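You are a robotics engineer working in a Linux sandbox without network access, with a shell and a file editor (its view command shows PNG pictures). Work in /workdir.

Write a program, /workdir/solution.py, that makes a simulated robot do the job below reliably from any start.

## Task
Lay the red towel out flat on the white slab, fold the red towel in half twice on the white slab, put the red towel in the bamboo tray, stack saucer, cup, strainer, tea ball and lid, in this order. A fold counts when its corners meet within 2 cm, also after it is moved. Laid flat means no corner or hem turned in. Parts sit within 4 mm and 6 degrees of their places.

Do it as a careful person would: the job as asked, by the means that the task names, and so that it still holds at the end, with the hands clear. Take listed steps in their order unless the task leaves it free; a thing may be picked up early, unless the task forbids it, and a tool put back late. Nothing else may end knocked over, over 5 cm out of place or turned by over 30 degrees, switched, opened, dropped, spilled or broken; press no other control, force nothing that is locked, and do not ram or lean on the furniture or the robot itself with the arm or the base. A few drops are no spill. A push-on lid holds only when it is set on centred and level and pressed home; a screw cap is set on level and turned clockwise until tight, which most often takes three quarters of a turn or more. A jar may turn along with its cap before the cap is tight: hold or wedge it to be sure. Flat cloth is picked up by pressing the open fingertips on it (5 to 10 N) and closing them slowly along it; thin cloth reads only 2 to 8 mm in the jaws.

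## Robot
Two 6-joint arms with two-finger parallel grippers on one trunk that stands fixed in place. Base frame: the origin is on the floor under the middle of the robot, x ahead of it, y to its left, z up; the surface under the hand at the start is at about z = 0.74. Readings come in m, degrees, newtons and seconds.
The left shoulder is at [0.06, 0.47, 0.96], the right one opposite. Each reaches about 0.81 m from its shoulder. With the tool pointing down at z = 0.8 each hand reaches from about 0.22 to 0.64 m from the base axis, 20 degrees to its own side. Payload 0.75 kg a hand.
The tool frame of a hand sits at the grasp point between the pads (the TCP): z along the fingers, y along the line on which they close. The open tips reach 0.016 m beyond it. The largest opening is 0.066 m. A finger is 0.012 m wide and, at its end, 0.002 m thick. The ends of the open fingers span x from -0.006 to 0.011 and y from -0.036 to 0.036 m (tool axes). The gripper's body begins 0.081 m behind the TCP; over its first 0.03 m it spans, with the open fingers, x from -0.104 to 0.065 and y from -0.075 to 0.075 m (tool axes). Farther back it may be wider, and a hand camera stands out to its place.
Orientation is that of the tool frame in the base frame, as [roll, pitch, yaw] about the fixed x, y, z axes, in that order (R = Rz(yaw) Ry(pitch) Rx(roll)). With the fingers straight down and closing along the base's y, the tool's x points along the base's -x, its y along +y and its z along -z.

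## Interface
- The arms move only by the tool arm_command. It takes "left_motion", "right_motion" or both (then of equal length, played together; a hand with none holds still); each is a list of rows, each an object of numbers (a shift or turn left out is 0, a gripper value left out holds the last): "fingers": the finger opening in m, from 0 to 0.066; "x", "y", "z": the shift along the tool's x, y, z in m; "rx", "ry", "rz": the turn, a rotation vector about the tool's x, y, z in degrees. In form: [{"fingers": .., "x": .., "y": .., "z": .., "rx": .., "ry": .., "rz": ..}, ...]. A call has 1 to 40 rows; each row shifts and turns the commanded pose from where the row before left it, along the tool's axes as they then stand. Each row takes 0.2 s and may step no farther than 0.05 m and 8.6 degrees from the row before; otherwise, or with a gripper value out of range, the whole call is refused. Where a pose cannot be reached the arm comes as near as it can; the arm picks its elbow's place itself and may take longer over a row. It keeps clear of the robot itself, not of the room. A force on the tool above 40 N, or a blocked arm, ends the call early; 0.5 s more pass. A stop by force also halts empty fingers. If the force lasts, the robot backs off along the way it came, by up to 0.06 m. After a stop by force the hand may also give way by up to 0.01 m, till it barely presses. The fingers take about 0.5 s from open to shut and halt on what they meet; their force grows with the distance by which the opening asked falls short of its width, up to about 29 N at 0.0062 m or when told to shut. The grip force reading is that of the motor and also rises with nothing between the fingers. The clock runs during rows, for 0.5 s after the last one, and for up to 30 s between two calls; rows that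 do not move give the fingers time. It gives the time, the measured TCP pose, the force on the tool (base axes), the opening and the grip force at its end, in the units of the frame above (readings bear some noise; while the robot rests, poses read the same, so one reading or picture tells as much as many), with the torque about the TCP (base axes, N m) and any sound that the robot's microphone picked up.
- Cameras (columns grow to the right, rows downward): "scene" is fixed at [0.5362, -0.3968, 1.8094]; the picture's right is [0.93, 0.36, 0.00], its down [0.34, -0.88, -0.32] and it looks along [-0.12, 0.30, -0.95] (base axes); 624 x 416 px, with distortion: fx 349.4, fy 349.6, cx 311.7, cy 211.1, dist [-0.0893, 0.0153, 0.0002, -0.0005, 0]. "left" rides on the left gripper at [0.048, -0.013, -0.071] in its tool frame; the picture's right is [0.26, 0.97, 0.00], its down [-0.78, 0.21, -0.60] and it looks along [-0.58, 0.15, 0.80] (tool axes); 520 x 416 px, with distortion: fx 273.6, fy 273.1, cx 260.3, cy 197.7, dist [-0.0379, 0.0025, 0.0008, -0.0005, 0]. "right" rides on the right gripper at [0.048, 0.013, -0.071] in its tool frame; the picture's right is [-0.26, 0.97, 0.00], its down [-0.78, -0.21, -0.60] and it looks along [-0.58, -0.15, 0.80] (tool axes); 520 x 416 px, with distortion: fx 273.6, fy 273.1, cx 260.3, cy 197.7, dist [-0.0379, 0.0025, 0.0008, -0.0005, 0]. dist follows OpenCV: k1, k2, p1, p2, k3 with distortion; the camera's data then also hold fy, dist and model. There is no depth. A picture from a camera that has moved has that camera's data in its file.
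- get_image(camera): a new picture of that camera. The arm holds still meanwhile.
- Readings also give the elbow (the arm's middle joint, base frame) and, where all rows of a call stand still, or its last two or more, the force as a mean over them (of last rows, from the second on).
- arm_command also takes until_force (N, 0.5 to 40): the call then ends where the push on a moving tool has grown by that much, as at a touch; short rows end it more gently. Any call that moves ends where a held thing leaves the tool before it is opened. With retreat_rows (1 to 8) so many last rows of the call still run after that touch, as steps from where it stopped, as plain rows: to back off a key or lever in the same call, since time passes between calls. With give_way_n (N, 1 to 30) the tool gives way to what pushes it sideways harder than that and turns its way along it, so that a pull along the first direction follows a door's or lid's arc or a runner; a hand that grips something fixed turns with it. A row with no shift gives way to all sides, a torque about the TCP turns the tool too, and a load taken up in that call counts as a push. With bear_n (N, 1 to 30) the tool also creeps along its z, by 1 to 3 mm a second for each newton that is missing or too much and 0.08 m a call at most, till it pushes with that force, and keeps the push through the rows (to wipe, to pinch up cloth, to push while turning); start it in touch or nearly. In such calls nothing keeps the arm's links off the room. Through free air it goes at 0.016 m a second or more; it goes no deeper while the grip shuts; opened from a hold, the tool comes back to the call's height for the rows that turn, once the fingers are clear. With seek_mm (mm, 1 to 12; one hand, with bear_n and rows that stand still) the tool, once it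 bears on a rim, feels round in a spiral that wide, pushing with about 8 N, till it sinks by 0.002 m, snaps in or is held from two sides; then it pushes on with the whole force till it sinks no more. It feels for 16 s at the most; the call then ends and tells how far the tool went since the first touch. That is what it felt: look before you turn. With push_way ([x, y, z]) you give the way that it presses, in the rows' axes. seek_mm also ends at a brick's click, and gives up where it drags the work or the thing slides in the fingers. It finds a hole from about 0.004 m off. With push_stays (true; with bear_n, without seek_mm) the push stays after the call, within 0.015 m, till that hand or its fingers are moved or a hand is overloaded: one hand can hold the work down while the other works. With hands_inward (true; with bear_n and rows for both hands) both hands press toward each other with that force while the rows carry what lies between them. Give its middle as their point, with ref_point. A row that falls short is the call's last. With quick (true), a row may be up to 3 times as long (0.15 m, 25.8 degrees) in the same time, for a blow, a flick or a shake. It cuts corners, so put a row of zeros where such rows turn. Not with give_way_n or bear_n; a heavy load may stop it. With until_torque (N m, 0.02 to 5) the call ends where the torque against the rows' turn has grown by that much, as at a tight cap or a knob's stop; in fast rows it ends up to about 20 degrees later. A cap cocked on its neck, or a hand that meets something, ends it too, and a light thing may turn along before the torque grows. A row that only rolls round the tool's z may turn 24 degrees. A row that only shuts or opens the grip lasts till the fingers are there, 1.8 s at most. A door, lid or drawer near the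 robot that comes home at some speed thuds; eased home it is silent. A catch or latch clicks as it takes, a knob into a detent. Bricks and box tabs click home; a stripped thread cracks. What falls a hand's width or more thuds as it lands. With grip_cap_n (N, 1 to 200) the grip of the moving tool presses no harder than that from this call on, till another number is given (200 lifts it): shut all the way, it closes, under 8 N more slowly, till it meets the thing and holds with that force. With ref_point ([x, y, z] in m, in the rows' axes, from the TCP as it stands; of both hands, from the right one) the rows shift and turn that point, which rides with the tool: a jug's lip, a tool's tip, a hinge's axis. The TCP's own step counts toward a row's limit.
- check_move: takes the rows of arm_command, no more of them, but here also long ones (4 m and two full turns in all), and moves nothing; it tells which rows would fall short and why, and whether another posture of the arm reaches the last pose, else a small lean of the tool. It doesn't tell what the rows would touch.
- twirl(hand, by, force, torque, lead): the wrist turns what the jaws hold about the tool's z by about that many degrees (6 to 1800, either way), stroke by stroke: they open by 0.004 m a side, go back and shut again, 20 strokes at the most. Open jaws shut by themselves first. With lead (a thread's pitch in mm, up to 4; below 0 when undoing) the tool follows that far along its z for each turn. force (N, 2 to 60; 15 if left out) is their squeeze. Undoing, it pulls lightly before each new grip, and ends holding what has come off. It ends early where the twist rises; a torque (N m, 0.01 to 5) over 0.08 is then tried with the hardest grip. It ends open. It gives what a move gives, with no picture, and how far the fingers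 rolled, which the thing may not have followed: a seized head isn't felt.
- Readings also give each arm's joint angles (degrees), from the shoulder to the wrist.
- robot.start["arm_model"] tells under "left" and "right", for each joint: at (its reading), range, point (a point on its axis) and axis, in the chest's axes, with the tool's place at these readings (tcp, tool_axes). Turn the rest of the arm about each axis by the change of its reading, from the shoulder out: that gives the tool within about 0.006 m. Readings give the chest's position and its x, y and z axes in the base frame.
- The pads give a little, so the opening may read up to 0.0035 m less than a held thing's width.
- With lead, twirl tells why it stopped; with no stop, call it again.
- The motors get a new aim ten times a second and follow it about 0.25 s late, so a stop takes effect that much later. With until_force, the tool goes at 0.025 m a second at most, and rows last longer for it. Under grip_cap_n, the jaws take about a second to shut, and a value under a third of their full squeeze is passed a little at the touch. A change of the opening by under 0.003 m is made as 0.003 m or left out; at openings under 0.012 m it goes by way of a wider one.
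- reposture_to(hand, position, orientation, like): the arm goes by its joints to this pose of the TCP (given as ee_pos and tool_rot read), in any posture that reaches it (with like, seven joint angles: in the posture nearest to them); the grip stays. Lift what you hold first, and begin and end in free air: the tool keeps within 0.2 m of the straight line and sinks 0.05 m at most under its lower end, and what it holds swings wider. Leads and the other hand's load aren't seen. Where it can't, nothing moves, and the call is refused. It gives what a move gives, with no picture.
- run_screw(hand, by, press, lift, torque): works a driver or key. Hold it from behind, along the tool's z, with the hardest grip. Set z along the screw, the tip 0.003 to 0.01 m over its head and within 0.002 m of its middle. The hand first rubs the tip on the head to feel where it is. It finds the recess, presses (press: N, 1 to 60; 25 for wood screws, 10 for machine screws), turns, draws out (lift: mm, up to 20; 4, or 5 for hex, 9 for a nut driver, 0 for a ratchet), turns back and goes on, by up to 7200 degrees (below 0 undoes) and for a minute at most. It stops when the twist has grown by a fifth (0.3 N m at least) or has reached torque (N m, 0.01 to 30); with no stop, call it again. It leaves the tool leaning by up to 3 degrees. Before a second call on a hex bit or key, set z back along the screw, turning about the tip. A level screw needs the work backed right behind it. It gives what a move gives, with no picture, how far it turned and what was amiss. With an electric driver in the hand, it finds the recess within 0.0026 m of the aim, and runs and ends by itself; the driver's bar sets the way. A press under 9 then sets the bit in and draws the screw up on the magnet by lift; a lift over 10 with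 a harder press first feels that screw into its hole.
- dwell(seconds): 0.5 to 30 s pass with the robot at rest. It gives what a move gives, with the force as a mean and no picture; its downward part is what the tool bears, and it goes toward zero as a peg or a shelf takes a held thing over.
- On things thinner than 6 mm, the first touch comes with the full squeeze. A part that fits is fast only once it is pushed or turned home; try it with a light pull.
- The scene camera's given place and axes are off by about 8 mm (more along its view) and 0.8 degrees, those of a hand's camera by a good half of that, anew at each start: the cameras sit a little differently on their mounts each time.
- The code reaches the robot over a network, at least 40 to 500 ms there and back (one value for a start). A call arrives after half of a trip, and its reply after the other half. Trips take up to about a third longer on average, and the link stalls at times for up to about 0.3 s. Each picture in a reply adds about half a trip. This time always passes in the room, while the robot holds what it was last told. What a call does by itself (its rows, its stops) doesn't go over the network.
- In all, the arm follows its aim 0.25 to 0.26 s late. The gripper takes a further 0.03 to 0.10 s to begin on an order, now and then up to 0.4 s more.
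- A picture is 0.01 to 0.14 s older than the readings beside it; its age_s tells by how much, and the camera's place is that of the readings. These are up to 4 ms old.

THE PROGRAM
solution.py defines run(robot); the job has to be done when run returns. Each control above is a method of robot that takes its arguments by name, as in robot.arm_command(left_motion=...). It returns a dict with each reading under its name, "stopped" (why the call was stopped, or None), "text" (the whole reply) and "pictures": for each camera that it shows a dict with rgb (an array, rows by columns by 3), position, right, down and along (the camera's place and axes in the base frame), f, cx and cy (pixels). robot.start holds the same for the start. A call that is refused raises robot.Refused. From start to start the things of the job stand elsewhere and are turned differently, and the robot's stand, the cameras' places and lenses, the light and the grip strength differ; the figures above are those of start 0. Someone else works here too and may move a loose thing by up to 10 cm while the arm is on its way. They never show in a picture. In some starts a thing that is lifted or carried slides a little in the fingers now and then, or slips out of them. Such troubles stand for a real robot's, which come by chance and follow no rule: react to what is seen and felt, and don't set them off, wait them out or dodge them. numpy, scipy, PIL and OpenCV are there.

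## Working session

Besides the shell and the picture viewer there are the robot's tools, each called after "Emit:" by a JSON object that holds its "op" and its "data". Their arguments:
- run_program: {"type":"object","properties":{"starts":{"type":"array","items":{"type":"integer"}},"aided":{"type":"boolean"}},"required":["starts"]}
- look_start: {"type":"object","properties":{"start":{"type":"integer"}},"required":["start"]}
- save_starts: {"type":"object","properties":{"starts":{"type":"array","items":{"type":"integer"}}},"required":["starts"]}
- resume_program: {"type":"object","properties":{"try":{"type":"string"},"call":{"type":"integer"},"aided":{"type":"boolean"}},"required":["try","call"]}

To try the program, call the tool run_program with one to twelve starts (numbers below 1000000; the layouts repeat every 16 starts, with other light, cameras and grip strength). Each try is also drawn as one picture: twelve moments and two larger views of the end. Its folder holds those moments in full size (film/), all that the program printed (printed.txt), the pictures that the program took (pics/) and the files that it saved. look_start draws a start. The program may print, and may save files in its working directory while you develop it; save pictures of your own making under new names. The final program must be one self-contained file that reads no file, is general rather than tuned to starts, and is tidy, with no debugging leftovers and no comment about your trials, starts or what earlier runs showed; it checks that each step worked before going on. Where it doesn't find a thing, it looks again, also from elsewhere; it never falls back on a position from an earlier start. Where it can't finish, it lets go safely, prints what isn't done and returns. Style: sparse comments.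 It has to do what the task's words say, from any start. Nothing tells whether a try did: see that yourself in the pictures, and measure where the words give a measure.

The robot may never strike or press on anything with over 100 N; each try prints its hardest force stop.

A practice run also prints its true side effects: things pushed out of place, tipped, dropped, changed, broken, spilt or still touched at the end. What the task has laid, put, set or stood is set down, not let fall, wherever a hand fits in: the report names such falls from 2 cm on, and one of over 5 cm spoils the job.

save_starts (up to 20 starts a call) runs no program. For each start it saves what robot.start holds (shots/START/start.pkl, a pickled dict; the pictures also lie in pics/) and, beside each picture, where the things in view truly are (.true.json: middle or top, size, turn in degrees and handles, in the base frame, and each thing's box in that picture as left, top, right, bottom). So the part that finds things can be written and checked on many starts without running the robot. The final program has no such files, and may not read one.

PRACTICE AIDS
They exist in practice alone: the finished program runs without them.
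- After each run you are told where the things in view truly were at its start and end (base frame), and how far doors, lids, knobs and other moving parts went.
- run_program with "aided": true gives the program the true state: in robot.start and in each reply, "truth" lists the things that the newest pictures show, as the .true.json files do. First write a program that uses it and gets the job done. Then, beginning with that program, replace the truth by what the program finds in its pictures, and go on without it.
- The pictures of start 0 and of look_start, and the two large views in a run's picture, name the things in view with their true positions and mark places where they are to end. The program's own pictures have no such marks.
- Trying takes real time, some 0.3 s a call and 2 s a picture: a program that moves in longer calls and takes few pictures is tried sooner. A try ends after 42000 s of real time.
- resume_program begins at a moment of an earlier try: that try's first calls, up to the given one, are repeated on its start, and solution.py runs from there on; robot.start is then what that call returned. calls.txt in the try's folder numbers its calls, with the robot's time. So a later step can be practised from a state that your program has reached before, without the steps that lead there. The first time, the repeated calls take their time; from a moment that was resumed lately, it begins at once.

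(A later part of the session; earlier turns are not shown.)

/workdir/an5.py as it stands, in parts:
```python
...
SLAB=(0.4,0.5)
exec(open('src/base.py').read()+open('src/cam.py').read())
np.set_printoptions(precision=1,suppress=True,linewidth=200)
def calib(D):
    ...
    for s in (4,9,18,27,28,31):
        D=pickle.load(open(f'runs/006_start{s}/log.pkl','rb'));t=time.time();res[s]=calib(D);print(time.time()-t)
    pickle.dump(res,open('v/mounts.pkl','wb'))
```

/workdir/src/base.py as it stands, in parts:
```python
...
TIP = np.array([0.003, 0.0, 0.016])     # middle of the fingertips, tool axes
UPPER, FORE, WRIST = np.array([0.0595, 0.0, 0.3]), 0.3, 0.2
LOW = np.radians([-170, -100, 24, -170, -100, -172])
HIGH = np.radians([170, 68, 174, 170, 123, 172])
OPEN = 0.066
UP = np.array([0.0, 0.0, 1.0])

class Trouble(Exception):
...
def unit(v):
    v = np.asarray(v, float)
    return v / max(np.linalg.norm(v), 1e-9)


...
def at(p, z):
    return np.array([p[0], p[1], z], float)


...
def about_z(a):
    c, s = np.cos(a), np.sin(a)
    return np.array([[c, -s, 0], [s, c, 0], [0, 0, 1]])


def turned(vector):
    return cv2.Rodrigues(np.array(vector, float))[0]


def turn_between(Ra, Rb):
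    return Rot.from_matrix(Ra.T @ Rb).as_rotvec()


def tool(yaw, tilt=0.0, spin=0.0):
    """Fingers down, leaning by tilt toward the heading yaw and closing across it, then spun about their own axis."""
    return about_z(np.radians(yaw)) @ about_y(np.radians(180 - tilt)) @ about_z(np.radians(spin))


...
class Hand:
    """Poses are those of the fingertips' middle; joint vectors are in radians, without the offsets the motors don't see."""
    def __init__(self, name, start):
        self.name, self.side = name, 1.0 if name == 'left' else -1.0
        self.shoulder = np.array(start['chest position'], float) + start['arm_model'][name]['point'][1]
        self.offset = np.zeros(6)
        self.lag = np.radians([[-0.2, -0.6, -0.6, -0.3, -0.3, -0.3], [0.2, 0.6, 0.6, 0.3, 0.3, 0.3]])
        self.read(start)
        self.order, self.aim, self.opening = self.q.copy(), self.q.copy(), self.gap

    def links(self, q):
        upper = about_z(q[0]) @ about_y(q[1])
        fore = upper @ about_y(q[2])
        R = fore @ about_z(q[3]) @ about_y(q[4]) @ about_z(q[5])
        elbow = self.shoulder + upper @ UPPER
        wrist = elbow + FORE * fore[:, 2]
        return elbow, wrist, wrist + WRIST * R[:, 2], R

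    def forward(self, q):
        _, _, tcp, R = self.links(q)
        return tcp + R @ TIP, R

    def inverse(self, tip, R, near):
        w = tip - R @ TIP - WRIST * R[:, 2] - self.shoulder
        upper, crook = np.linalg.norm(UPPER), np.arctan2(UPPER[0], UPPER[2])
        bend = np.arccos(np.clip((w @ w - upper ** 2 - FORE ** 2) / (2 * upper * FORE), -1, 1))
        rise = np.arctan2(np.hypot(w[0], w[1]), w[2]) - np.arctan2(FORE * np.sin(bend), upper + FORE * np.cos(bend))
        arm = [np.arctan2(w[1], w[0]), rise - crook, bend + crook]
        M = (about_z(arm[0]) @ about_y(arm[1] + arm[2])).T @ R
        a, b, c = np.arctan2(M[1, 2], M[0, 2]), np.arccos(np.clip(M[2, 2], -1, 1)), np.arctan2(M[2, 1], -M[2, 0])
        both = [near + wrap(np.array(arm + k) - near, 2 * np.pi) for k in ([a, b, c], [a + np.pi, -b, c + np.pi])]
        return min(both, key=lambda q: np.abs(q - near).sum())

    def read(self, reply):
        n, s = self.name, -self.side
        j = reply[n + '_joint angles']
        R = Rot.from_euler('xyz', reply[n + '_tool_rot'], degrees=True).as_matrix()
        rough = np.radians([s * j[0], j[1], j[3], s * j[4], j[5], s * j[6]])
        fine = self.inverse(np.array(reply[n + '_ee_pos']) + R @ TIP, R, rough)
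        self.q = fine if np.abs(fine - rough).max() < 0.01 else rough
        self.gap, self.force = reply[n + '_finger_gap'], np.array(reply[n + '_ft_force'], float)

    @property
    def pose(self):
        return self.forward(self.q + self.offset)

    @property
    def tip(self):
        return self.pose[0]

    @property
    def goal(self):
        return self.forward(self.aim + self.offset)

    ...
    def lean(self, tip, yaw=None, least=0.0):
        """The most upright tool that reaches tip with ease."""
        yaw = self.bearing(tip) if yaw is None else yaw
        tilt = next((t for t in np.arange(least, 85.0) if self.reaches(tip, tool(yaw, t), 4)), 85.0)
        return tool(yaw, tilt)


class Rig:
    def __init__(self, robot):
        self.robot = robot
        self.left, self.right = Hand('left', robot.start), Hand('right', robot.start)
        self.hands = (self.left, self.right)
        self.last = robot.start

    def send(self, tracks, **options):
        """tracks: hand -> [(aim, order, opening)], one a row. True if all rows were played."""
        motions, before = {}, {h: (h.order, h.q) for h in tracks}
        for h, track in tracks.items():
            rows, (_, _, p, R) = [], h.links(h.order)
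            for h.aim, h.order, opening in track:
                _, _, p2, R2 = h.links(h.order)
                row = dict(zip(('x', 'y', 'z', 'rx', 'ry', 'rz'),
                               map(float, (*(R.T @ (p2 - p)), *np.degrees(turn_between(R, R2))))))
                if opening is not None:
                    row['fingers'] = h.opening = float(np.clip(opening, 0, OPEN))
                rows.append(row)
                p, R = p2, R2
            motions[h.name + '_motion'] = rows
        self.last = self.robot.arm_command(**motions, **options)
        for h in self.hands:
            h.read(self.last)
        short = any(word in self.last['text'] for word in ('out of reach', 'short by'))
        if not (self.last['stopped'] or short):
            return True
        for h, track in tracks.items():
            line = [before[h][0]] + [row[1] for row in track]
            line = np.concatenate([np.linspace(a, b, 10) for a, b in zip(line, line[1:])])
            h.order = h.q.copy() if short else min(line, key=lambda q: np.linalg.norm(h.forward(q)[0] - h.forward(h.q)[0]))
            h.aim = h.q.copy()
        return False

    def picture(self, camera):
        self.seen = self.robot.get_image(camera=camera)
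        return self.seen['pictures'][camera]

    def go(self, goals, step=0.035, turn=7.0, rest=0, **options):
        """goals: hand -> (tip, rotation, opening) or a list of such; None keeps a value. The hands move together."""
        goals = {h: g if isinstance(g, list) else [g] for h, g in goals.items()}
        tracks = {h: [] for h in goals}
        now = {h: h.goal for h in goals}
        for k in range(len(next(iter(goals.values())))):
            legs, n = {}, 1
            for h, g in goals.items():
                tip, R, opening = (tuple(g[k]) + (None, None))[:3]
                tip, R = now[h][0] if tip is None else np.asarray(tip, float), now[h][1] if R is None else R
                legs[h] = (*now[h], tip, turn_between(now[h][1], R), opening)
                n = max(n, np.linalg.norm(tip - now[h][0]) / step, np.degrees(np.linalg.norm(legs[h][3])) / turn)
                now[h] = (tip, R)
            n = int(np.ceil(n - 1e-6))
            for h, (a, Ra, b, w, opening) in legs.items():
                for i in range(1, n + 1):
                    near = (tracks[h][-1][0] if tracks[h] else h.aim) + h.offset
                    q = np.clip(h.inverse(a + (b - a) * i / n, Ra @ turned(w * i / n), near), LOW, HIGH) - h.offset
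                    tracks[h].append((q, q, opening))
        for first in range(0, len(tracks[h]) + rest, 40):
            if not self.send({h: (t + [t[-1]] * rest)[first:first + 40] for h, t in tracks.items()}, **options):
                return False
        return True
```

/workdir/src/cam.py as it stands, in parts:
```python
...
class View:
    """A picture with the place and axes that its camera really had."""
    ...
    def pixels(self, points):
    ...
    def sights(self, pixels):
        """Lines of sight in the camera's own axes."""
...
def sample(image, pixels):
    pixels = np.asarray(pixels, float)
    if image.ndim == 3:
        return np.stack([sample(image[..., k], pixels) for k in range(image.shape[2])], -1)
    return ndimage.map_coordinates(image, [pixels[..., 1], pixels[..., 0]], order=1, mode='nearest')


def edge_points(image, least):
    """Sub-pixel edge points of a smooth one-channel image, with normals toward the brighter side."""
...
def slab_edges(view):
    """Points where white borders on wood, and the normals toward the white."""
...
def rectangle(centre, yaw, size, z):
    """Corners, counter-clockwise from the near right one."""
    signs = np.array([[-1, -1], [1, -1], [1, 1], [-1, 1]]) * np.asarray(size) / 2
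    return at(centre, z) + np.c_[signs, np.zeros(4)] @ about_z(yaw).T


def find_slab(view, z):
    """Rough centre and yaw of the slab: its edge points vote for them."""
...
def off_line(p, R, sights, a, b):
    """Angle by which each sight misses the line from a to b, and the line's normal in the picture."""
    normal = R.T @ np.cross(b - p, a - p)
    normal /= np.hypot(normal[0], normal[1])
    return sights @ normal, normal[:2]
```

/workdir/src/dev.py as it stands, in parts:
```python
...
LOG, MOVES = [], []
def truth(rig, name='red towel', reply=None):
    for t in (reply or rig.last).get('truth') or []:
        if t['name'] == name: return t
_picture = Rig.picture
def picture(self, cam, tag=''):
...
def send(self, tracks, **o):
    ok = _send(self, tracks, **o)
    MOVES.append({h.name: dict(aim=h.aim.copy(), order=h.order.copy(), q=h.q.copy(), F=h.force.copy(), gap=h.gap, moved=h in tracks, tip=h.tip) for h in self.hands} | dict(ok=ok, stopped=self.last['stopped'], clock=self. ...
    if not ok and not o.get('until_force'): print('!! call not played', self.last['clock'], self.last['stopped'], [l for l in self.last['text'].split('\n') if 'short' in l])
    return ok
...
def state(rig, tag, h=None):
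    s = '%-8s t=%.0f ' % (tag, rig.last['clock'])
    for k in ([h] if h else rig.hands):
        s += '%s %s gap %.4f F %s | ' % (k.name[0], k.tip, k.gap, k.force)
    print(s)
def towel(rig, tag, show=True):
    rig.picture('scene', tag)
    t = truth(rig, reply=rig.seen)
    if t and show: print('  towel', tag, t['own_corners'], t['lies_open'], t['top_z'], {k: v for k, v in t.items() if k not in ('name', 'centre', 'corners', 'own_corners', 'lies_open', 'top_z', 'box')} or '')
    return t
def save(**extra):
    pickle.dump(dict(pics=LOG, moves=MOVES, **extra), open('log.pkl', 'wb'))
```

View /workdir/v/m.png

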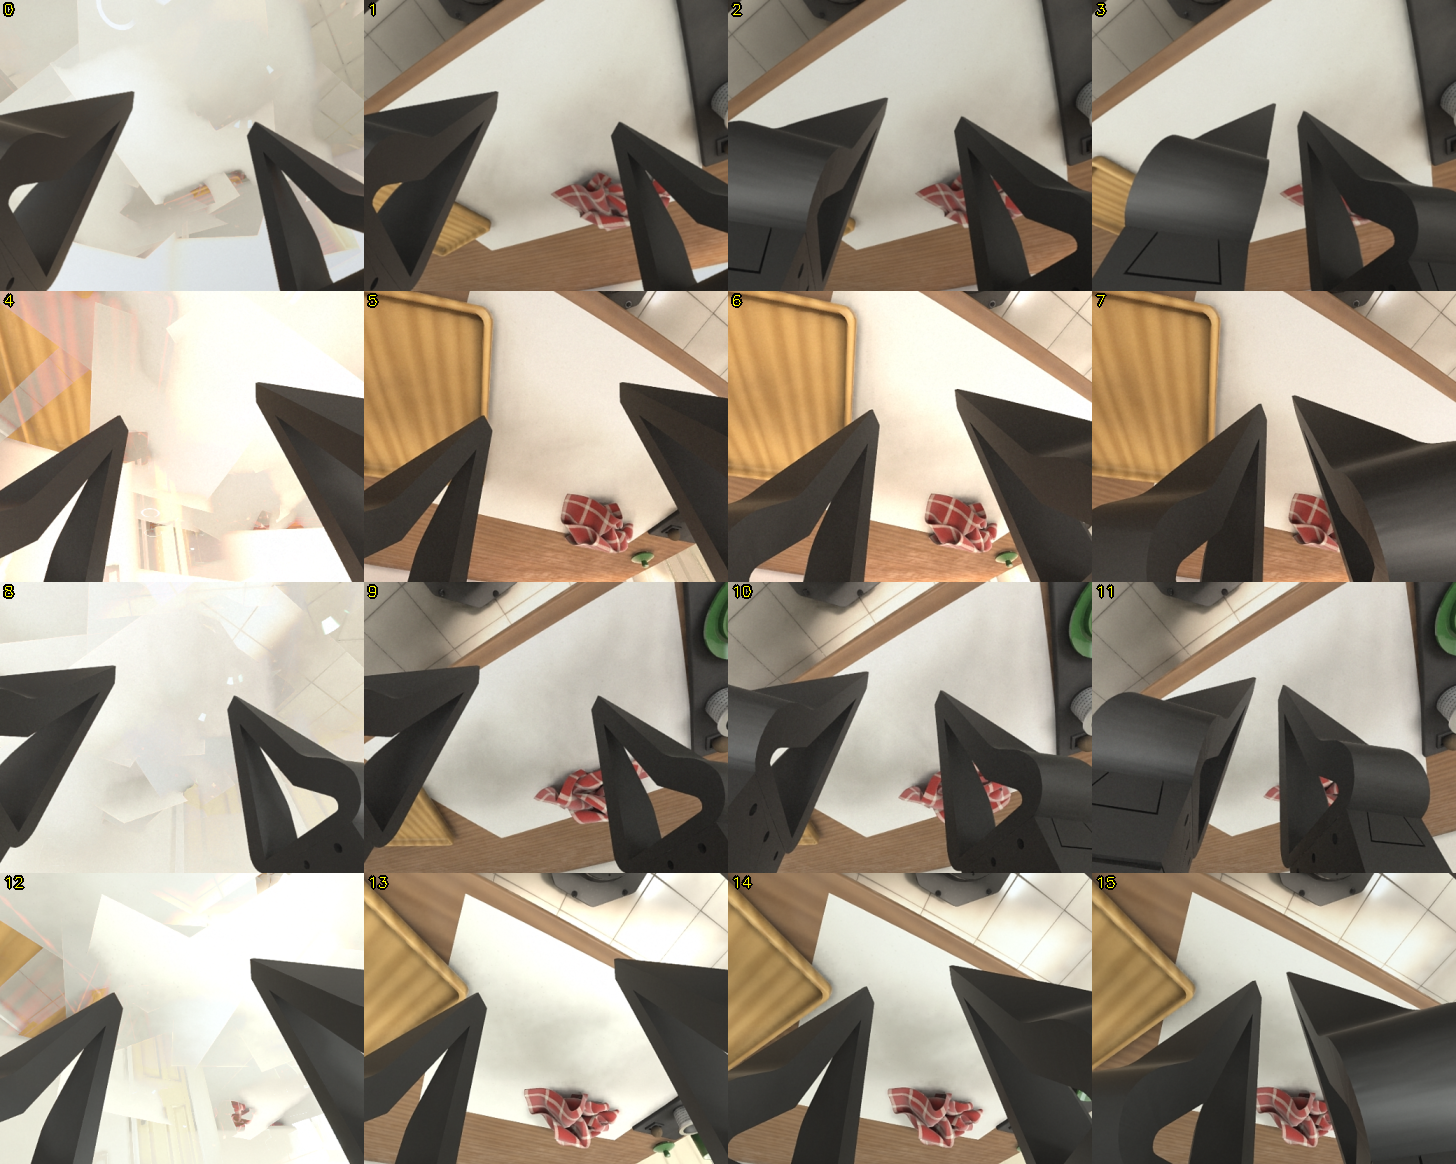

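```bash
cd /workdir; cat > an6.py <<'EOF'
from an5 import *
np.set_printoptions(precision=2,suppress=True,linewidth=200)
Mn=pickle.load(open('v/mounts.pkl','rb'))
obs=[];cams=[]
for s in Mn:
    D=pickle.load(open(f'runs/006_start{s}/log.pkl','rb'))
    for h in ('left','right'):
        P=[d for d in D['pics'] if d['cam']==h];ci=len(cams);cams.append((s,h,*Mn[s][h]))
        for im,gap in [(np.max([d['pic']['rgb'] for d in P[:7]],0),0.066),(P[7]['pic']['rgb'],P[7]['gap'][h])]:
            v=View(P[0]['pic']);g=cv2.GaussianBlur(im.max(2).astype(np.float32),(0,0),1.0)
            pts,N=edge_points(g,12);ok=(sample(g,pts-3*N)<110)&(sample(g,pts+3*N)>130);pts,N=pts[ok],N[ok]
            v.p,v.R=Mn[s][h][:2]
            for side in (-1,1):
                A0=v.pixels([0.0085,side*gap/2,0.016]);near=np.linalg.norm(pts-A0,axis=1)<22
                A=pts[near][np.argmax(-pts[near,1]-0.6*side*pts[near,0])]
                d=np.linalg.norm(pts-A,axis=1);rel=(pts-A)/np.maximum(d,1e-6)[:,None]
                inner=N[:,0]*-side>0.7
                sel={'up':(d>8)&(d<60)&(N[:,1]<-0.6)&(rel[:,0]*side>0.5)&(rel[:,1]>0),'tip':(d>4)&(d<15)&inner&(rel[:,1]>0.6),'low':(d>42)&(d<130)&inner&(rel[:,1]>0.8)&(rel[:,0]*side>-0.35)}
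                for k,m in sel.items():
                    if m.sum()<5: continue
                    Q=pts[m];vx,vy,x0,y0=cv2.fitLine(Q.astype(np.float32),cv2.DIST_HUBER,0,0.01,0.01).ravel()
                    Q=Q[np.abs((Q[:,0]-x0)*vy-(Q[:,1]-y0)*vx)<0.7]
                    if len(Q)<5: continue
                    Q=Q[np.linspace(0,len(Q)-1,8).astype(int)]
                    obs.append((ci,side,gap,k,v.sights(Q)))
def model(x):
    A=np.array([x[0],x[1],x[2]]);B=np.array([x[3],x[4],x[5]]);A2=np.array([x[6],x[7],x[8]])
    return {'up':(A2,A2+[x[9],x[10],-0.03]),'tip':(A,B),'low':(B,B+[x[11],x[12],-0.03])}
x0=np.array([.0085,0,.016,-.002,0,.016,.0085,.002,.016,0,.015,-.005,0])
sg=np.array([.005,.001,.001,.005,.001,.001,.005,.002,.001,.02,.02,.02,.02])
def f(z,full=False):
    m=model(x0+z[:13]*sg);r=[]
    for ci,side,gap,k,U in obs:
        y=z[13+6*ci:19+6*ci];p=cams[ci][2]+y[:3]*0.0015;R=turned(y[3:]*0.004)@cams[ci][3]
        a,b=[np.array([q[0],side*(q[1]+gap/2),q[2]]) for q in m[k]]
        r.append(off_line(p,R,U,a,b)[0]*273)
    if full: return r
    return np.r_[np.concatenate(r)/0.5,z]
z=optimize.least_squares(f,np.zeros(13+6*len(cams)),loss='soft_l1',max_nfev=30).x
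print({k:np.array(v)*1000 for k,v in model(x0+z[:13]*sg).items()})
r=f(z,True)
for k in ('up','tip','low'): print(k,np.array([np.sqrt((q**2).mean()) for q,o in zip(r,obs) if o[3]==k]).round(1))
for ci,c in enumerate(cams): print(c[:2],z[13+6*ci:16+6*ci]*1.5,np.degrees(z[16+6*ci:19+6*ci]*0.004))
EOF
python3 an6.py
```

```text
{'up': array([[  7.88,   1.9 ,  15.98],
       [ 14.02,  14.7 , -14.02]]), 'tip': array([[ 8.35, -0.04, 15.73],
       [-2.19, -0.03, 15.97]]), 'low': array([[ -2.19,  -0.03,  15.97],
       [-11.9 ,   2.71, -14.03]])}
up [0.1 0.1 0.1 0.2 0.1 0.  0.2 0.1 0.1 0.2 0.2 0.1 0.1 0.1 0.1 0.1 0.1 2.2 0.1 0.2 0.1 0.  0.2 0.  0.2 0.1 0.1 0.2 0.2 0.1 0.1 0.2 0.1 0.1 0.1 0.2 0.1 0.1 0.2 0.1 0.2 0.2 0.1 0.1 0.1 0.1 0. ]
tip [0.2 0.1 0.2 0.1 0.1 0.1 0.1 0.2 0.1 0.1 0.1 0.1 0.1 0.1 0.1 0.1 0.2 0.1 0.1 0.1 0.1 0.1 0.1 0.1 0.2 0.1 0.3 0.2 0.2 0.2 0.2 0.2 0.1 0.1 0.1 0.1 0.1 0.1 0.  0.  0.1 0.1 0.2 0.1 0.1 0.1 0.1 0.1]
low [ 0.2 52.9  0.3  0.4  0.3  0.3  0.2  0.1  0.1  0.4  0.3  0.4 50.3  0.2  0.3  0.2  0.3  0.3  0.1  0.2 52.2  0.2  0.4  0.2  0.2 50.3  0.1  0.8  0.2  0.4  0.2  0.3 50.2  0.2  0.3  0.6  0.2 51.5  0.4
  0.3  0.3  0.1  0.1 53.5  0.2  0.4  0.2]
(4, 'left') [-0.04  0.19  0.  ] [ 0.1   0.41 -0.11]
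(4, 'right') [ 0.51 -0.42 -0.24] [-0.02 -0.13 -0.01]
(9, 'left') [0.56 0.98 0.8 ] [ 0.32 -0.18  0.44]
(9, 'right') [-0.13  0.1  -1.29] [-0.11  0.19  0.15]
(18, 'left') [ 0.21  0.6  -0.65] [ 0.16 -0.28 -0.19]
(18, 'right') [-0.81 -0.95  0.21] [ 0.03  0.23 -0.17]
(27, 'left') [-0.41  0.22  0.83] [-0.18  0.06 -0.06]
(27, 'right') [ 0.11 -0.2  -1.22] [-0.12 -0.31  0.26]
(28, 'left') [-0.26  0.29  0.52] [-0.06  0.08 -0.03]
(28, 'right') [-0.07  0.22  1.81] [ 0.25  0.03 -0.15]
(31, 'left') [ 0.69  0.01 -0.36] [ 0.07 -0.31 -0.03]
(31, 'right') [-0.27 -0.18  0.54] [ 0.12  0.18 -0.17]
```

```bash
cd /workdir; python3 - <<'EOF'
s=open('src/base.py').read()
i=s.index('class Rig:')
s=s[:i]+'''class Rig:
    def __init__(self, robot):
        self.robot = robot
        self.left, self.right = Hand('left', robot.start), Hand('right', robot.start)
        self.hands = (self.left, self.right)
        self.last = robot.start
        self.table = 0.74
        self.scene = None

    def send(self, tracks, free=True, **options):
        """tracks: hand -> [(joints, opening)], one a row. True if all rows were played."""
        motions, orders, slack = {}, {}, {h: h.slack for h in tracks}
        for h, track in tracks.items():
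            rows, orders[h] = [], [h.order]
            _, _, p, R = h.links(h.order)
            for aim, opening in track:
                orders[h].append(h.order_for(aim))
                _, _, p2, R2 = h.links(h.order)
                row = dict(zip(('x', 'y', 'z', 'rx', 'ry', 'rz'),
                               map(float, (*(R.T @ (p2 - p)), *np.degrees(turn_between(R, R2))))))
                if opening is not None:
                    row['fingers'] = h.opening = float(np.clip(opening, 0, OPEN))
                rows.append(row)
                p, R = p2, R2
            motions[h.name + '_motion'] = rows
        self.last = self.robot.arm_command(**motions, **options)
        short = 'short by' in self.last['text']
        played = not (self.last['stopped'] or short)
        for h in self.hands:
            h.read(self.last)
        for h in tracks:
            if not played:
                h.halted(orders[h], slack[h], short)
            elif free:
                h.sag = h.q - h.slack
        return played

    def go(self, goals, step=0.03, turn=6.0, rest=0, **options):
        """goals: hand -> (tip, rotation, opening) or a list of such; None keeps a value. The hands move together."""
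        goals = {h: g if isinstance(g, list) else [g] for h, g in goals.items()}
        tracks = {h: [] for h in goals}
        now = {h: h.goal for h in goals}
        for k in range(len(next(iter(goals.values())))):
            legs, n = {}, 1
            for h, g in goals.items():
                tip, R, opening = (tuple(g[k]) + (None, None))[:3]
                tip, R = now[h][0] if tip is None else np.asarray(tip, float), now[h][1] if R is None else R
                legs[h] = (*now[h], tip, turn_between(now[h][1], R), opening)
                n = max(n, np.linalg.norm(tip - now[h][0]) / step, np.degrees(np.linalg.norm(legs[h][3])) / turn)
                now[h] = (tip, R)
            n = int(np.ceil(n - 1e-6))
            for h, (a, Ra, b, w, opening) in legs.items():
                for i in range(1, n + 1):
                    near = (tracks[h][-1][0] if tracks[h] else h.aim) + h.offset
                    q = np.clip(h.inverse(a + (b - a) * i / n, Ra @ turned(w * i / n), near), LOW, HIGH)
                    tracks[h].append((q - h.offset, opening))
        tracks = {h: t + [t[-1]] * rest for h, t in tracks.items()}
        return all(self.send({h: t[k:k + 40] for h, t in tracks.items()}, **options) for k in range(0, len(tracks[h]), 40))

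    def settle(self, hands, within=0.0015, tries=3):
        """Repeats the last aim, with the sag just seen, till the fingertips are there."""
        for _ in range(tries):
            off = [h for h in hands if np.linalg.norm(h.tip - h.goal[0]) > within]
            if off:
                self.send({h: [(h.aim, None)] * 2 for h in off})

    def picture(self, camera):
        self.seen = self.robot.get_image(camera=camera)
        return self.seen['pictures'][camera]

    def look(self, hand=None):
        view = View(self.picture(hand.name if hand else 'scene'))
        view.hand = hand
        if hand and hand.mount:
            _, _, tcp, R = hand.links(hand.q + hand.offset)
            view.p, view.R = tcp + R @ hand.mount[0], R @ hand.mount[1]
        elif not hand and self.scene:
            view.p, view.R = self.scene
        return view
'''
s=s.replace('''        self.lag = np.radians([[-0.2, -0.6, -0.6, -0.3, -0.3, -0.3], [0.2, 0.6, 0.6, 0.3, 0.3, 0.3]])
        self.read(start)
        self.order, self.aim, self.opening = self.q.copy(), self.q.copy(), self.gap
''','''        self.mount = None
        self.read(start)
        self.order = self.aim = self.slack = self.q
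        self.sag, self.opening = np.zeros(6), self.gap
''')
s=s.replace('''    @property
    def pose(self):''','''    def order_for(self, aim):
        """The order that brings the joints to aim: friction holds each a dead band behind it, at slack plus sag."""
        change = aim - self.sag - self.slack
        moves = np.abs(change) > 0.15 * BAND
        self.slack = np.where(moves, self.slack + change, self.slack)
        self.order = np.where(moves, self.slack + np.sign(change) * BAND, self.order)
        self.aim = aim
        return self.order

    def halted(self, orders, slack, short):
        line = np.concatenate([np.linspace(a, b, 10) for a, b in zip(orders, orders[1:])])
        here = self.forward(self.q)[0]
        self.order = self.q if short else min(line, key=lambda q: np.linalg.norm(self.forward(q)[0] - here))
        self.slack = np.clip(self.q - self.sag, self.order - BAND, self.order + BAND)
        self.aim = self.slack + self.sag

    @property
    def pose(self):''')
s=s.replace("OPEN = 0.066\n","BAND = np.radians([0.12, 0.7, 0.4, 0.25, 0.22, 0.15])\nOPEN = 0.066\nSLAB = (0.4, 0.5)\n")
open('src/base.py','w').write(s)
EOF
cat > src/calib.py <<'EOF'


def robust_fit(misses, z, scale, rounds=2):
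    """Gauss-Newton on misses(z) with outliers played down; z is in units of its prior spread."""
    for _ in range(rounds):
        r = misses(z)
        J = np.array([(misses(z + 1e-3 * e) - r) / 1e-3 for e in np.eye(len(z))]).T
        w = 1 / (scale ** 2 + r ** 2)
        z = z - np.linalg.solve(J.T @ (J * w[:, None]) + np.eye(len(z)), J.T @ (w * r) + z)
    return z


def spread(indices, most):
    return indices[np.linspace(0, len(indices) - 1, min(len(indices), most)).astype(int)]


def finger_lines():
    """Outline of the open fingers' ends in tool axes, as the hand camera sees it."""
    lines = [((14.0, 14.7, -14.0), (7.9, 1.9, 16.0)), ((8.35, 0, 15.8), (-2.2, 0, 15.9)), ((-2.2, 0, 15.9), (-11.9, 2.7, -14.0))]
    return [[(np.array(p) / 1000 + [0, OPEN / 2, 0]) * [1, side, 1] for p in line[::side]] for side in (-1, 1) for line in lines]


def calibrate(rig, scene, shots):
    """Fits joint offsets, camera mounts and the slab's place to the slab's edges and the fingers' outline."""
    found = find_slab(scene, rig.table)
    if found is None:
        raise Trouble('the white slab was not found')
    arm = np.r_[0.015, 0.008, 0.008, 0.035, 0.02, 0.05, [0.007] * 3, [0.006] * 3, 0.3]
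    prior = np.r_[0.03, 0.03, 0.03, 0.01, 0.0005, 0.0005, [0.01] * 3, [0.015] * 3, 0.3, arm, arm]
    own = {rig.left: slice(13, 26), rig.right: slice(26, 39)}
    mounts, outlines = {}, {}
    for h in rig.hands:
        view, q = next((v, q) for v, q in shots if v.hand is h)
        _, _, tcp, R = h.links(q)
        mounts[h] = (R.T @ (view.p - tcp), R.T @ view.R)
        backdrop = np.max([v.rgb.max(2) for v, _ in shots if v.hand is h], 0).astype(np.float32)
        points, normals = edge_points(cv2.GaussianBlur(backdrop, (0, 0), 1.0), 15)
        outlines[h] = (view, view.sights(points), -normals)
    sources = [(v, q, (v, v.sights(e[0]), e[1])) for v, q in [(scene, None)] + shots for e in [slab_edges(v)]]

    def mount(x, h):
        return mounts[h][0] + x[own[h]][6:9], turned(x[own[h]][9:12]) @ mounts[h][1]

    def corners(x):
        return rectangle(found[0] + x[:2], found[1] + x[2], SLAB + x[4:6], rig.table + x[3])

    def cases(x):
        """Camera place and axes, the edge shift of its optics, the lines it sees and its edge points."""
        c = corners(x)
        sides = list(zip(c, np.roll(c, -1, 0)))
        for view, q, edges in sources:
            if q is None:
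                yield view.p + x[6:9], turned(x[9:12]) @ view.R, x[12], sides, edges
            else:
                y, (p, R) = x[own[view.hand]], mount(x, view.hand)
                _, _, tcp, Rt = view.hand.links(q + y[:6])
                yield tcp + Rt @ p, Rt @ R, y[12], sides, edges
        for h in rig.hands:
            yield *mount(x, h), 0.0, FINGER, outlines[h]

    z = np.zeros(len(prior))
    for gate, scale in ((45, 10), (25, 5), (12, 2), (5, 1), (2.5, 0.6), (1.5, 0.5)):
        picks = []
        for k, (p, R, _, lines, (view, sights, normals)) in enumerate(cases(z * prior)):
            picks.append([])
            for j, (a, b) in enumerate(lines):
                miss, normal = off_line(p, R, sights, a, b)
                rays = sights @ R.T
                across = np.cross(rays, np.cross(b - a, a - p))
                along = (across @ (p - a)) / (across @ (b - a) + 1e-12)
                fits = np.nonzero((np.abs(miss) * view.f < gate) & (normals @ normal > 0.95) & (along > 0.04) & (along < 0.96))[0]
                if len(fits) >= 8 and (k < len(sources) or gate < 20):
                    picks[-1].append((j, sights[spread(fits, 20 if k < len(sources) else 8)]))

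        def misses(z):
            return np.concatenate([off_line(p, R, sights, *lines[j])[0] * edges[0].f - shift
                                   for (p, R, shift, lines, edges), pick in zip(cases(z * prior), picks) for j, sights in pick])

        z = robust_fit(misses, z, scale)
    x, left = z * prior, misses(z)
    for h in rig.hands:
        seen = sum(len(pick) for (v, _, _), pick in zip(sources, picks) if v.hand is h)
        if seen < 10 or np.median(np.abs(left)) > 0.5:
            raise Trouble('the cameras could not be matched to the slab')
    for h in rig.hands:
        h.offset, h.mount = x[own[h]][:6], mount(x, h)
    rig.scene = (scene.p + x[6:9], turned(x[9:12]) @ scene.R)
    scene.p, scene.R = rig.scene
    rig.slab, rig.slab_yaw = corners(x).mean(0), found[1] + x[2]
    rig.table = rig.slab[2]
    rig.report = (x, left, [len(p) for p in picks])


FINGER = finger_lines()
SURVEY = [(0.26, 0.22, 1.08, -20, 0), (0.52, 0.24, 1.02, -125, 0), (0.33, 0.17, 0.93, -45, 0),
          (0.36, 0.30, 1.03, -50, -18), (0.42, 0.15, 1.0, -80, 25), (0.27, 0.20, 1.0, 15, 0)]


def park(rig, hands=None):
    rig.go({h: ([0.27, 0.5 * h.side, 1.03], tool(0), OPEN) for h in hands or rig.hands})


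def survey(rig):
    park(rig)
    scene, shots = rig.look(), []
    for x, y, z, yaw, tilt in SURVEY:
        rig.go({h: ([x, y * h.side, z], tool(yaw * h.side, tilt)) for h in rig.hands}, rest=1)
        shots += [(rig.look(h), h.q) for h in rig.hands]
    calibrate(rig, scene, shots)
    return scene, shots
EOF
python3 - <<'EOF'
s=open('/workdir/src/dev.py').read()
s=s.replace("aim=h.aim.copy(),","aim=h.aim.copy(), goal=h.goal[0], sag=h.sag.copy(),")
s=s.replace("_picture = Rig.picture","""_look = Rig.look
def look(self, hand=None, tag=''):
    v = _look(self, hand); LOG[-1].update(p=v.p, R=v.R, tag=tag, table=self.table); return v
Rig.look = look
_picture = Rig.picture""").replace("rig.picture('scene', tag)","rig.look(None, tag)")
open('/workdir/src/dev.py','w').write(s)
EOF
cat > off.py <<'EOF'
import pickle,numpy as np,sys,time
for f in ('base','cam','calib'): exec(open(f'/workdir/src/{f}.py').read())
np.set_printoptions(precision=1,suppress=True,linewidth=200)
class FakeRobot:
    def __init__(s,start): s.start=start
def load_survey(D):
    rig=Rig(FakeRobot(D['start']));H={h.name:h for h in rig.hands}
    scene=View(D['pics'][0]['pic']);scene.hand=None;shots=[]
    for d in D['pics'][1:13]:
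        v=View(d['pic']);v.hand=H[d['cam']];shots.append((v,d['q'][d['cam']]))
    return rig,scene,shots
if __name__=='__main__':
    for s in (4,9,18,27,28,31):
        rig,scene,shots=load_survey(pickle.load(open(f'runs/006_start{s}/log.pkl','rb')));t=time.time();calibrate(rig,scene,shots);x,r,n=rig.report
        print(s,'slab',rig.slab*1000,np.degrees(rig.slab_yaw).round(2),x[4:6]*1000,'scene',x[6:9]*1000,np.degrees(x[9:12]),'rms',r.std().round(2),n,round(time.time()-t,1))
        for y in (x[13:26],x[26:]): print('    ',np.degrees(y[:6]),y[6:9]*1000,np.degrees(y[9:12]),y[12].round(2))
EOF
python3 off.py
```

```text
4 slab [446.2  31.9 742.5] 0.14 [-0.3 -0.6] scene [-15.    4.5  -4.4] [0.7 0.8 0.5] rms 0.33 [4, 3, 3, 3, 3, 3, 3, 4, 4, 3, 3, 3, 3, 6, 6] 1.6
     [ 0.6 -0.4  0.2 -1.2  0.9 -0.4] [ 2.3 -6.6 -2.7] [-0.1  0.  -0.3] 0.03
     [-0.7 -0.2 -0.2  2.3  0.9  1.6] [ 1.6 -3.3  7. ] [-0.2 -0.3  0. ] -0.19
9 slab [448.6 -14.1 739.9] 0.7 [0.1 1.5] scene [-1.9 13.  22.5] [ 0.5 -1.  -0.7] rms 0.23 [4, 3, 3, 4, 3, 3, 4, 3, 4, 3, 3, 2, 3, 6, 6] 1.5
     [-0.1  0.6 -0.5  2.4  1.9  2.1] [ 0.6 -9.   9.1] [-0.8 -0.4  0.2] -0.12
     [ 1.   0.4 -0.5 -1.2 -1.   0.7] [3.7 1.3 1.6] [-0.2  0.2  0.2] -0.23
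18 slab [446.3  28.5 738.7] -0.29 [0.2 0.9] scene [-1.9 -3.8  1.2] [ 0.2  0.2 -0.6] rms 0.26 [4, 3, 3, 4, 4, 4, 4, 4, 3, 3, 3, 2, 3, 6, 6] 1.7
     [-1.2  0.4 -0.3  2.8  0.3 -2.7] [-1.7 -1.4 -2.3] [-0.2  0.2 -0.2] -0.01
     [-0.1  0.2  0.1 -0.9  1.2  3.5] [ 4.3  1.2 -1.2] [ 0.1  0.2 -0.1] -0.31
27 slab [498.3  28.4 741.9] -0.57 [-0.3 -0.7] scene [ 3.3  1.7 -1.9] [ 0.   0.4 -0.5] rms 0.24 [4, 3, 3, 4, 3, 4, 4, 4, 3, 3, 3, 3, 3, 6, 6] 1.5
     [-1.   0.  -0.1  1.9 -1.  -1.3] [ 3.1  4.8 -8.8] [ 0.1  0.3 -0.1] -0.08
     [-1.8 -0.1 -0.3  3.8  1.9  0.8] [-2.3 -1.4  5.2] [-0.5  0.2  0.2] -0.03
28 slab [452.4  83.9 738.9] 0.58 [0.3 0.7] scene [ 1.5 -1.2 -1.9] [-0.5 -0.4  0.3] rms 0.18 [4, 4, 3, 3, 3, 4, 4, 3, 3, 3, 2, 2, 2, 6, 6] 1.3
     [ 0.3  0.1  0.   1.  -0.3  1. ] [-2.8  1.1  2.2] [-0.3 -0.4  0. ] -0.22
     [ 1.4  0.3  0.  -2.4 -3.   0.8] [-3.3 -1.4 -2.5] [ 0.3 -0.1 -0.2] -0.11
31 slab [498.7  29.9 742. ] 0.1 [-0.3 -1.3] scene [ 0.4 -1.7 -3.6] [ 0.  -0.3  0.4] rms 0.21 [4, 4, 3, 4, 4, 4, 3, 4, 2, 3, 2, 3, 3, 6, 6] 1.6
     [ 0.6 -0.1 -0.1 -1.7  0.3  3.7] [-7.7  5.5  2.7] [ 0.2 -0.3  0. ] -0.04
     [-0.5 -0.8  0.9  1.4 -1.1 -0.2] [0.  1.2 0.4] [ 0.2 -0.  -0.3] -0.27
```

```bash
cd /workdir; cat > an7.py <<'EOF'
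from off import *
import off
src=open('src/calib.py').read()
for mode in ('none','shift','shift+tilt','links'):
    s=src.replace("[0.006] * 3, 0.3]","[0.006] * 3, 0.3, [%g]*3, [%g]*2, [%g]*3]"%(0.004 if mode!='none' else 1e-6,0.01 if 'tilt' in mode or mode=='links' else 1e-6, 0.003 if mode=='links' else 1e-6))
    s=s.replace("slice(13, 26), rig.right: slice(26, 39)","slice(13, 34), rig.right: slice(34, 55)")
    s=s.replace("yield tcp + Rt @ p, Rt @ R, y[12], sides, edges","B=turned([y[16],y[17],0]);S=view.hand.shoulder;e,w,_,_=view.hand.links(q+y[:6]);tcp=tcp+unit(e-S)*y[18]+unit(w-e)*y[19]+unit(tcp-w)*y[20];yield S+y[13:16]+B@(tcp + Rt @ p-S), B@Rt @ R, y[12], sides, edges")
    s=s.replace("[0.01] * 3, [0.015] * 3","[0.01] * 3, [0.015] * 3").replace("0.0005, 0.0005","0.0001,0.0001")
    exec(s,off.__dict__)
    for st in (9,27,28):
        rig,scene,shots=load_survey(pickle.load(open(f'runs/006_start{st}/log.pkl','rb')));off.calibrate(rig,scene,shots);x,r,n=rig.report
        print(mode,st,'slab',rig.slab*1000,np.degrees(rig.slab_yaw).round(2),'cost',np.log1p((r/0.3)**2).sum().round(1),*[(y[13:16]*1000,np.degrees(y[16:18]),y[18:]*1000) for y in (x[13:34],x[34:])])
EOF
python3 an7.py | sed 's/array//g'
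```

```text
none 9 slab [448.6 -14.4 738.7] 0.7 cost 374.0 (([ 0., -0.,  0.]), ([ 0., -0.]), ([ 0.,  0., -0.])) (([-0.,  0., -0.]), ([0., 0.]), ([-0.,  0.,  0.]))
none 27 slab [498.2  28.4 742. ] -0.56 cost 349.9 (([-0.,  0.,  0.]), ([ 0., -0.]), ([-0.,  0., -0.])) (([ 0., -0., -0.]), ([0., 0.]), ([-0., -0.,  0.]))
none 28 slab [452.3  83.9 739. ] 0.58 cost 206.3 (([ 0., -0., -0.]), ([ 0., -0.]), ([-0., -0.,  0.])) (([-0.,  0.,  0.]), ([-0., -0.]), ([-0.,  0., -0.]))
shift 9 slab [448.2 -16.4 739.2] 0.55 cost 276.8 (([ 0.8, -3.2,  0.9]), ([ 0., -0.]), ([ 0., -0., -0.])) (([-1.3,  1.4, -3.6]), ([-0.,  0.]), ([-0.,  0.,  0.]))
shift 27 slab [498.3  29.7 740.9] -0.26 cost 275.3 (([-2.9,  1. ,  2.2]), ([ 0., -0.]), ([-0.,  0.,  0.])) (([ 2.7, -2. , -2.1]), ([0., 0.]), ([-0.,  0.,  0.]))
shift 28 slab [452.2  82.9 739.5] 0.38 cost 185.6 (([ 1.4, -0.2, -1.3]), ([ 0., -0.]), ([-0., -0., -0.])) (([-2. ,  0.7,  1.9]), ([-0., -0.]), ([-0., -0., -0.]))
shift+tilt 9 slab [448.1 -16.7 739.6] 0.53 cost 201.2 (([ 0.6, -3.5, -0.1]), ([ 0.3, -0.4]), ([ 0.,  0., -0.])) (([-1.2,  1.7, -2.7]), ([-0.2,  0.2]), ([-0.,  0.,  0.]))
shift+tilt 27 slab [498.3  29.7 740.8] -0.27 cost 269.1 (([-2.9,  1. ,  1.5]), ([ 0. , -0.1]), ([-0.,  0.,  0.])) (([ 2.7, -1.9, -1.4]), ([0. , 0.1]), ([ 0.,  0., -0.]))
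shift+tilt 28 slab [452.5  82.8 739.6] 0.37 cost 168.2 (([ 1.2, -0.6, -0.8]), ([-0. , -0.3]), ([-0., -0., -0.])) (([-2. ,  1.1,  1.3]), ([-0.1, -0.1]), ([-0.,  0., -0.]))
links 9 slab [447.1 -17.9 739.9] 0.45 cost 146.3 (([ 0.3, -4.2, -0.6]), ([ 0.2, -0.4]), ([ 0.1, -0. , -0.7])) (([-0.8,  2.6, -2.3]), ([-0.2,  0.2]), ([-3.3, -0.7, -0.9]))
links 27 slab [498.1  30.6 740.9] -0.2 cost 228.8 (([-2.6,  0.7,  2.1]), ([ 0.1, -0.1]), ([-2.1, -0.2,  0.1])) (([ 2.5, -1.8, -2. ]), ([0.1, 0. ]), ([ 0.1,  0.6, -0. ]))
links 28 slab [450.9  84.  740. ] 0.44 cost 130.9 (([ 1.7, -2.1, -0.6]), ([ 0. , -0.2]), ([-2. , -2.1, -1.8])) (([-2.2,  2.5,  1. ]), ([-0.1, -0.1]), ([-1.3, -0.2, -0.7]))
```

```bash
cd /workdir; python3 - <<'EOF'
s=open('src/base.py').read()
s=s.replace('''        self.shoulder = np.array(start['chest position'], float) + start['arm_model'][name]['point'][1]
        self.offset = np.zeros(6)
''','''        self.shoulder = np.array(start['chest position'], float) + start['arm_model'][name]['point'][1]
        self.offset, self.shift = np.zeros(6), np.zeros(3)
''')
s=s.replace("self.sag, self.opening = np.zeros(6), self.gap","self.opening = self.gap")
s=s.replace("elbow = self.shoulder + upper @ UPPER","elbow = self.shoulder + self.shift + upper @ UPPER")
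s=s.replace("WRIST * R[:, 2] - self.shoulder\n","WRIST * R[:, 2] - self.shoulder - self.shift\n")
s=s.replace("np.array(reply[n + '_ee_pos']) + R @ TIP","reply[n + '_ee_pos'] + self.shift + R @ TIP")
s=s.replace("friction holds each a dead band behind it, at slack plus sag.","friction holds each a dead band behind its order, at slack.")
s=s.replace("change = aim - self.sag - self.slack","change = aim - self.slack")
i=s.index("    def halted");j=s.index("    @property\n    def pose")
s=s[:i]+'''    def halted(self, before):
        """After a stop the robot orders the pose that the tool has reached."""
        self.order = self.aim = self.slack = self.q

'''+s[j:]
s=s.replace('''        motions, orders, slack = {}, {}, {h: h.slack for h in tracks}
''','''        motions = {}
''').replace('''            rows, orders[h] = [], [h.order]
''','''            rows = []
''').replace('''                orders[h].append(h.order_for(aim))
                _, _, p2, R2 = h.links(h.order)
''','''                _, _, p2, R2 = h.links(h.order_for(aim))
''').replace('''        short = 'short by' in self.last['text']
        played = not (self.last['stopped'] or short)
''','''        played = not (self.last['stopped'] or 'short by' in self.last['text'])
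''').replace('''                h.halted(orders[h], slack[h], short)
            elif free:
                h.sag = h.q - h.slack
''','''                h.order = h.aim = h.slack = h.q
            elif free:
                h.order, h.slack = h.order + h.q - h.slack, h.q
''')
i=s.index("    def halted");j=s.index("    @property\n    def pose")
s=s[:i]+s[j:]
s=s.replace("with the sag just seen, ","")
open('src/base.py','w').write(s)
s=open('src/calib.py').read()
s=s.replace("[0.006] * 3, 0.3]","[0.006] * 3, 0.3, [0.003] * 3]").replace("slice(13, 26), rig.right: slice(26, 39)","slice(13, 29), rig.right: slice(29, 45)")
s=s.replace("yield tcp + Rt @ p, Rt @ R","yield tcp + y[13:] + Rt @ p, Rt @ R").replace("h.offset, h.mount = x[own[h]][:6], mount(x, h)","h.offset, h.shift, h.mount = x[own[h]][:6], x[own[h]][13:], mount(x, h)")
open('src/calib.py','w').write(s)
s=open('src/dev.py').read()
s=s.replace(" sag=h.sag.copy(),","")
s+='''
def mine(rig, p):
    s = np.array(truth(rig, 'white slab', rig.robot.start)['top'])
    return (np.array(p) - s) @ about_z(rig.slab_yaw).T + rig.slab
def corners_now(rig, tag, show=True):
    t = towel(rig, tag, False); c = mine(rig, t['own_corners'])
    if show: print('  towel', tag, (c * 1000).round().astype(int).tolist(), t['lies_open'], t['top_z'])
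    return c
def keep(rig):
    return dict(table=rig.table, slab=rig.slab, slab_yaw=rig.slab_yaw, scene=rig.scene, hands={h.name: (h.offset, h.shift, h.mount) for h in rig.hands})
'''
open('src/dev.py','w').write(s)
EOF
cat > mk.sh <<'EOF'
#!/bin/bash
cd /workdir; f=""; for n in "$@"; do f="$f src/$n.py"; done; cat $f > solution.py; python3 -m py_compile solution.py && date
EOF
chmod +x mk.sh
cat > src/x.py <<'EOF'

def pinch(rig, spots, width=0.03, depth=0.012, n=6, tag=''):
    G = {h: (at(xy, rig.table), h.lean(at(xy, rig.table)) if R is None else R) for h, (xy, R) in spots.items()}
    rig.go({h: [(p + 0.08 * UP, R, width), (p + 0.02 * UP, R)] for h, (p, R) in G.items()})
    rig.settle(G)
    e0 = {h: h.tip - h.goal[0] for h in G}
    rig.go({h: (p - depth * UP, R) for h, (p, R) in G.items()}, step=0.006, free=False)
    e1 = {h: (h.tip - G[h][0], h.force) for h in G}
    rig.go({h: [(None, None, w) for w in np.linspace(width, 0, n)[1:]] + [(None, None, 0)] for h in G}, free=False)
    for h in G:
        rig.look(h, 'shut' + tag)
        print('  pinch', h.name, 'hover', (e0[h] * 1000).round(1), 'down', (e1[h][0] * 1000).round(1), e1[h][1], 'shut', ((h.tip - G[h][0]) * 1000).round(1), h.force, 'gap', h.gap, 't', rig.last['clock'])
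    rig.go({h: (p + 0.05 * UP, R) for h, (p, R) in G.items()}, step=0.015)
    return all(h.gap > 0.0006 for h in G)

def inward(c, i, d=0.012):
    return c[i] + d * unit(at(c.mean(0) - c[i], 0))

def grab(rig, h, i):
    for k, (d, depth) in enumerate([(0.012, 0.012), (0.02, 0.016), (0.02, 0.016)]):
        c = corners_now(rig, 'grab', False)
        if pinch(rig, {h: (inward(c, i, d), None)}, depth=depth): return
    raise Trouble('no grip')
EOF
cat > src/e5.py <<'EOF'

def job(rig):
    L, R = rig.hands
    survey(rig); s = rig.slab
    rig.go({R: ([0.3, -0.35, 0.95], tool(20))})
    grab(rig, L, 0)
    p = np.array([0.45, s[1] - 0.08, 1.22])
    Rl = tool(-55, 60)
    rig.go({L: [(L.tip + 0.08 * UP,), (np.array([0.47, s[1] + 0.05, 1.22]), Rl), (p, Rl)]}, step=0.025, rest=4)
    state(rig, 'high', L); corners_now(rig, 'high')
    rig.go({L: [(np.array([0.45, s[1] + 0.0, 1.1]), tool(-50, 50)), (np.array([0.45, s[1] + 0.2, 0.92]), tool(-40, 40))]}, step=0.02)
    c = corners_now(rig, 'tail')
    grab(rig, R, 2)
    def both(x, z, tilt, w): return {L: ([x, s[1] + w, z], tool(-50, tilt)), R: ([x, s[1] - w, z], tool(50, tilt))}
    def seq(l, w): return {h: [both(*q, w)[h] for q in l] for h in (L, R)}
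    def stretch(ws, z):
        rig.go(both(0.52, z, 45, ws[0]), step=0.025)
        for w in ws[1:]:
            rig.go(both(0.52, z, 45, w), step=0.005, free=False)
            print('   w', 2 * w, 'apart %.4f' % np.linalg.norm(L.tip - R.tip), L.force, R.force, L.gap, R.gap)
    stretch([0.17, 0.19, 0.2, 0.21, 0.22], 1.02); corners_now(rig, 'taut')
    rig.go(seq([(0.6, 1.0, 45), (0.56, 0.92, 40), (0.42, 0.79, 30), (0.36, 0.755, 30)], 0.2), step=0.02)
    c = corners_now(rig, 'diag')
    rig.go({R: [(None, None, 0.03), (R.tip + [0, -0.03, 0.1],)]})
    rig.look(R, 'diag')
    grab(rig, R, 1)
    rig.go({R: (R.tip + 0.05 * UP,), L: (L.tip + 0.1 * UP,)})
    stretch([0.14, 0.16, 0.17, 0.18], 1.08); corners_now(rig, 'taut')
    rig.go(seq([(0.62, 1.03, 45), (0.58, 0.96, 40), (0.38, 0.78, 30), (0.31, 0.75, 30)], 0.168), step=0.02)
    corners_now(rig, 'laid')
    rig.go({h: [(None, None, 0.03), (h.tip + [-0.02, 0.02 * h.side, 0.03],), (h.tip + [-0.02, 0.08 * h.side, 0.2], tool(0))] for h in (L, R)})
    corners_now(rig, 'flat'); rig.look(L, 'flat'); rig.look(R, 'flat')

def run(robot):
    rig = Rig(robot)
    try: job(rig)
    except Trouble as e: print('TROUBLE', e)
    finally: save(start=robot.start, keep=keep(rig))
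EOF
./mk.sh base cam calib dev x e5
```

```text
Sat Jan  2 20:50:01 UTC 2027
```

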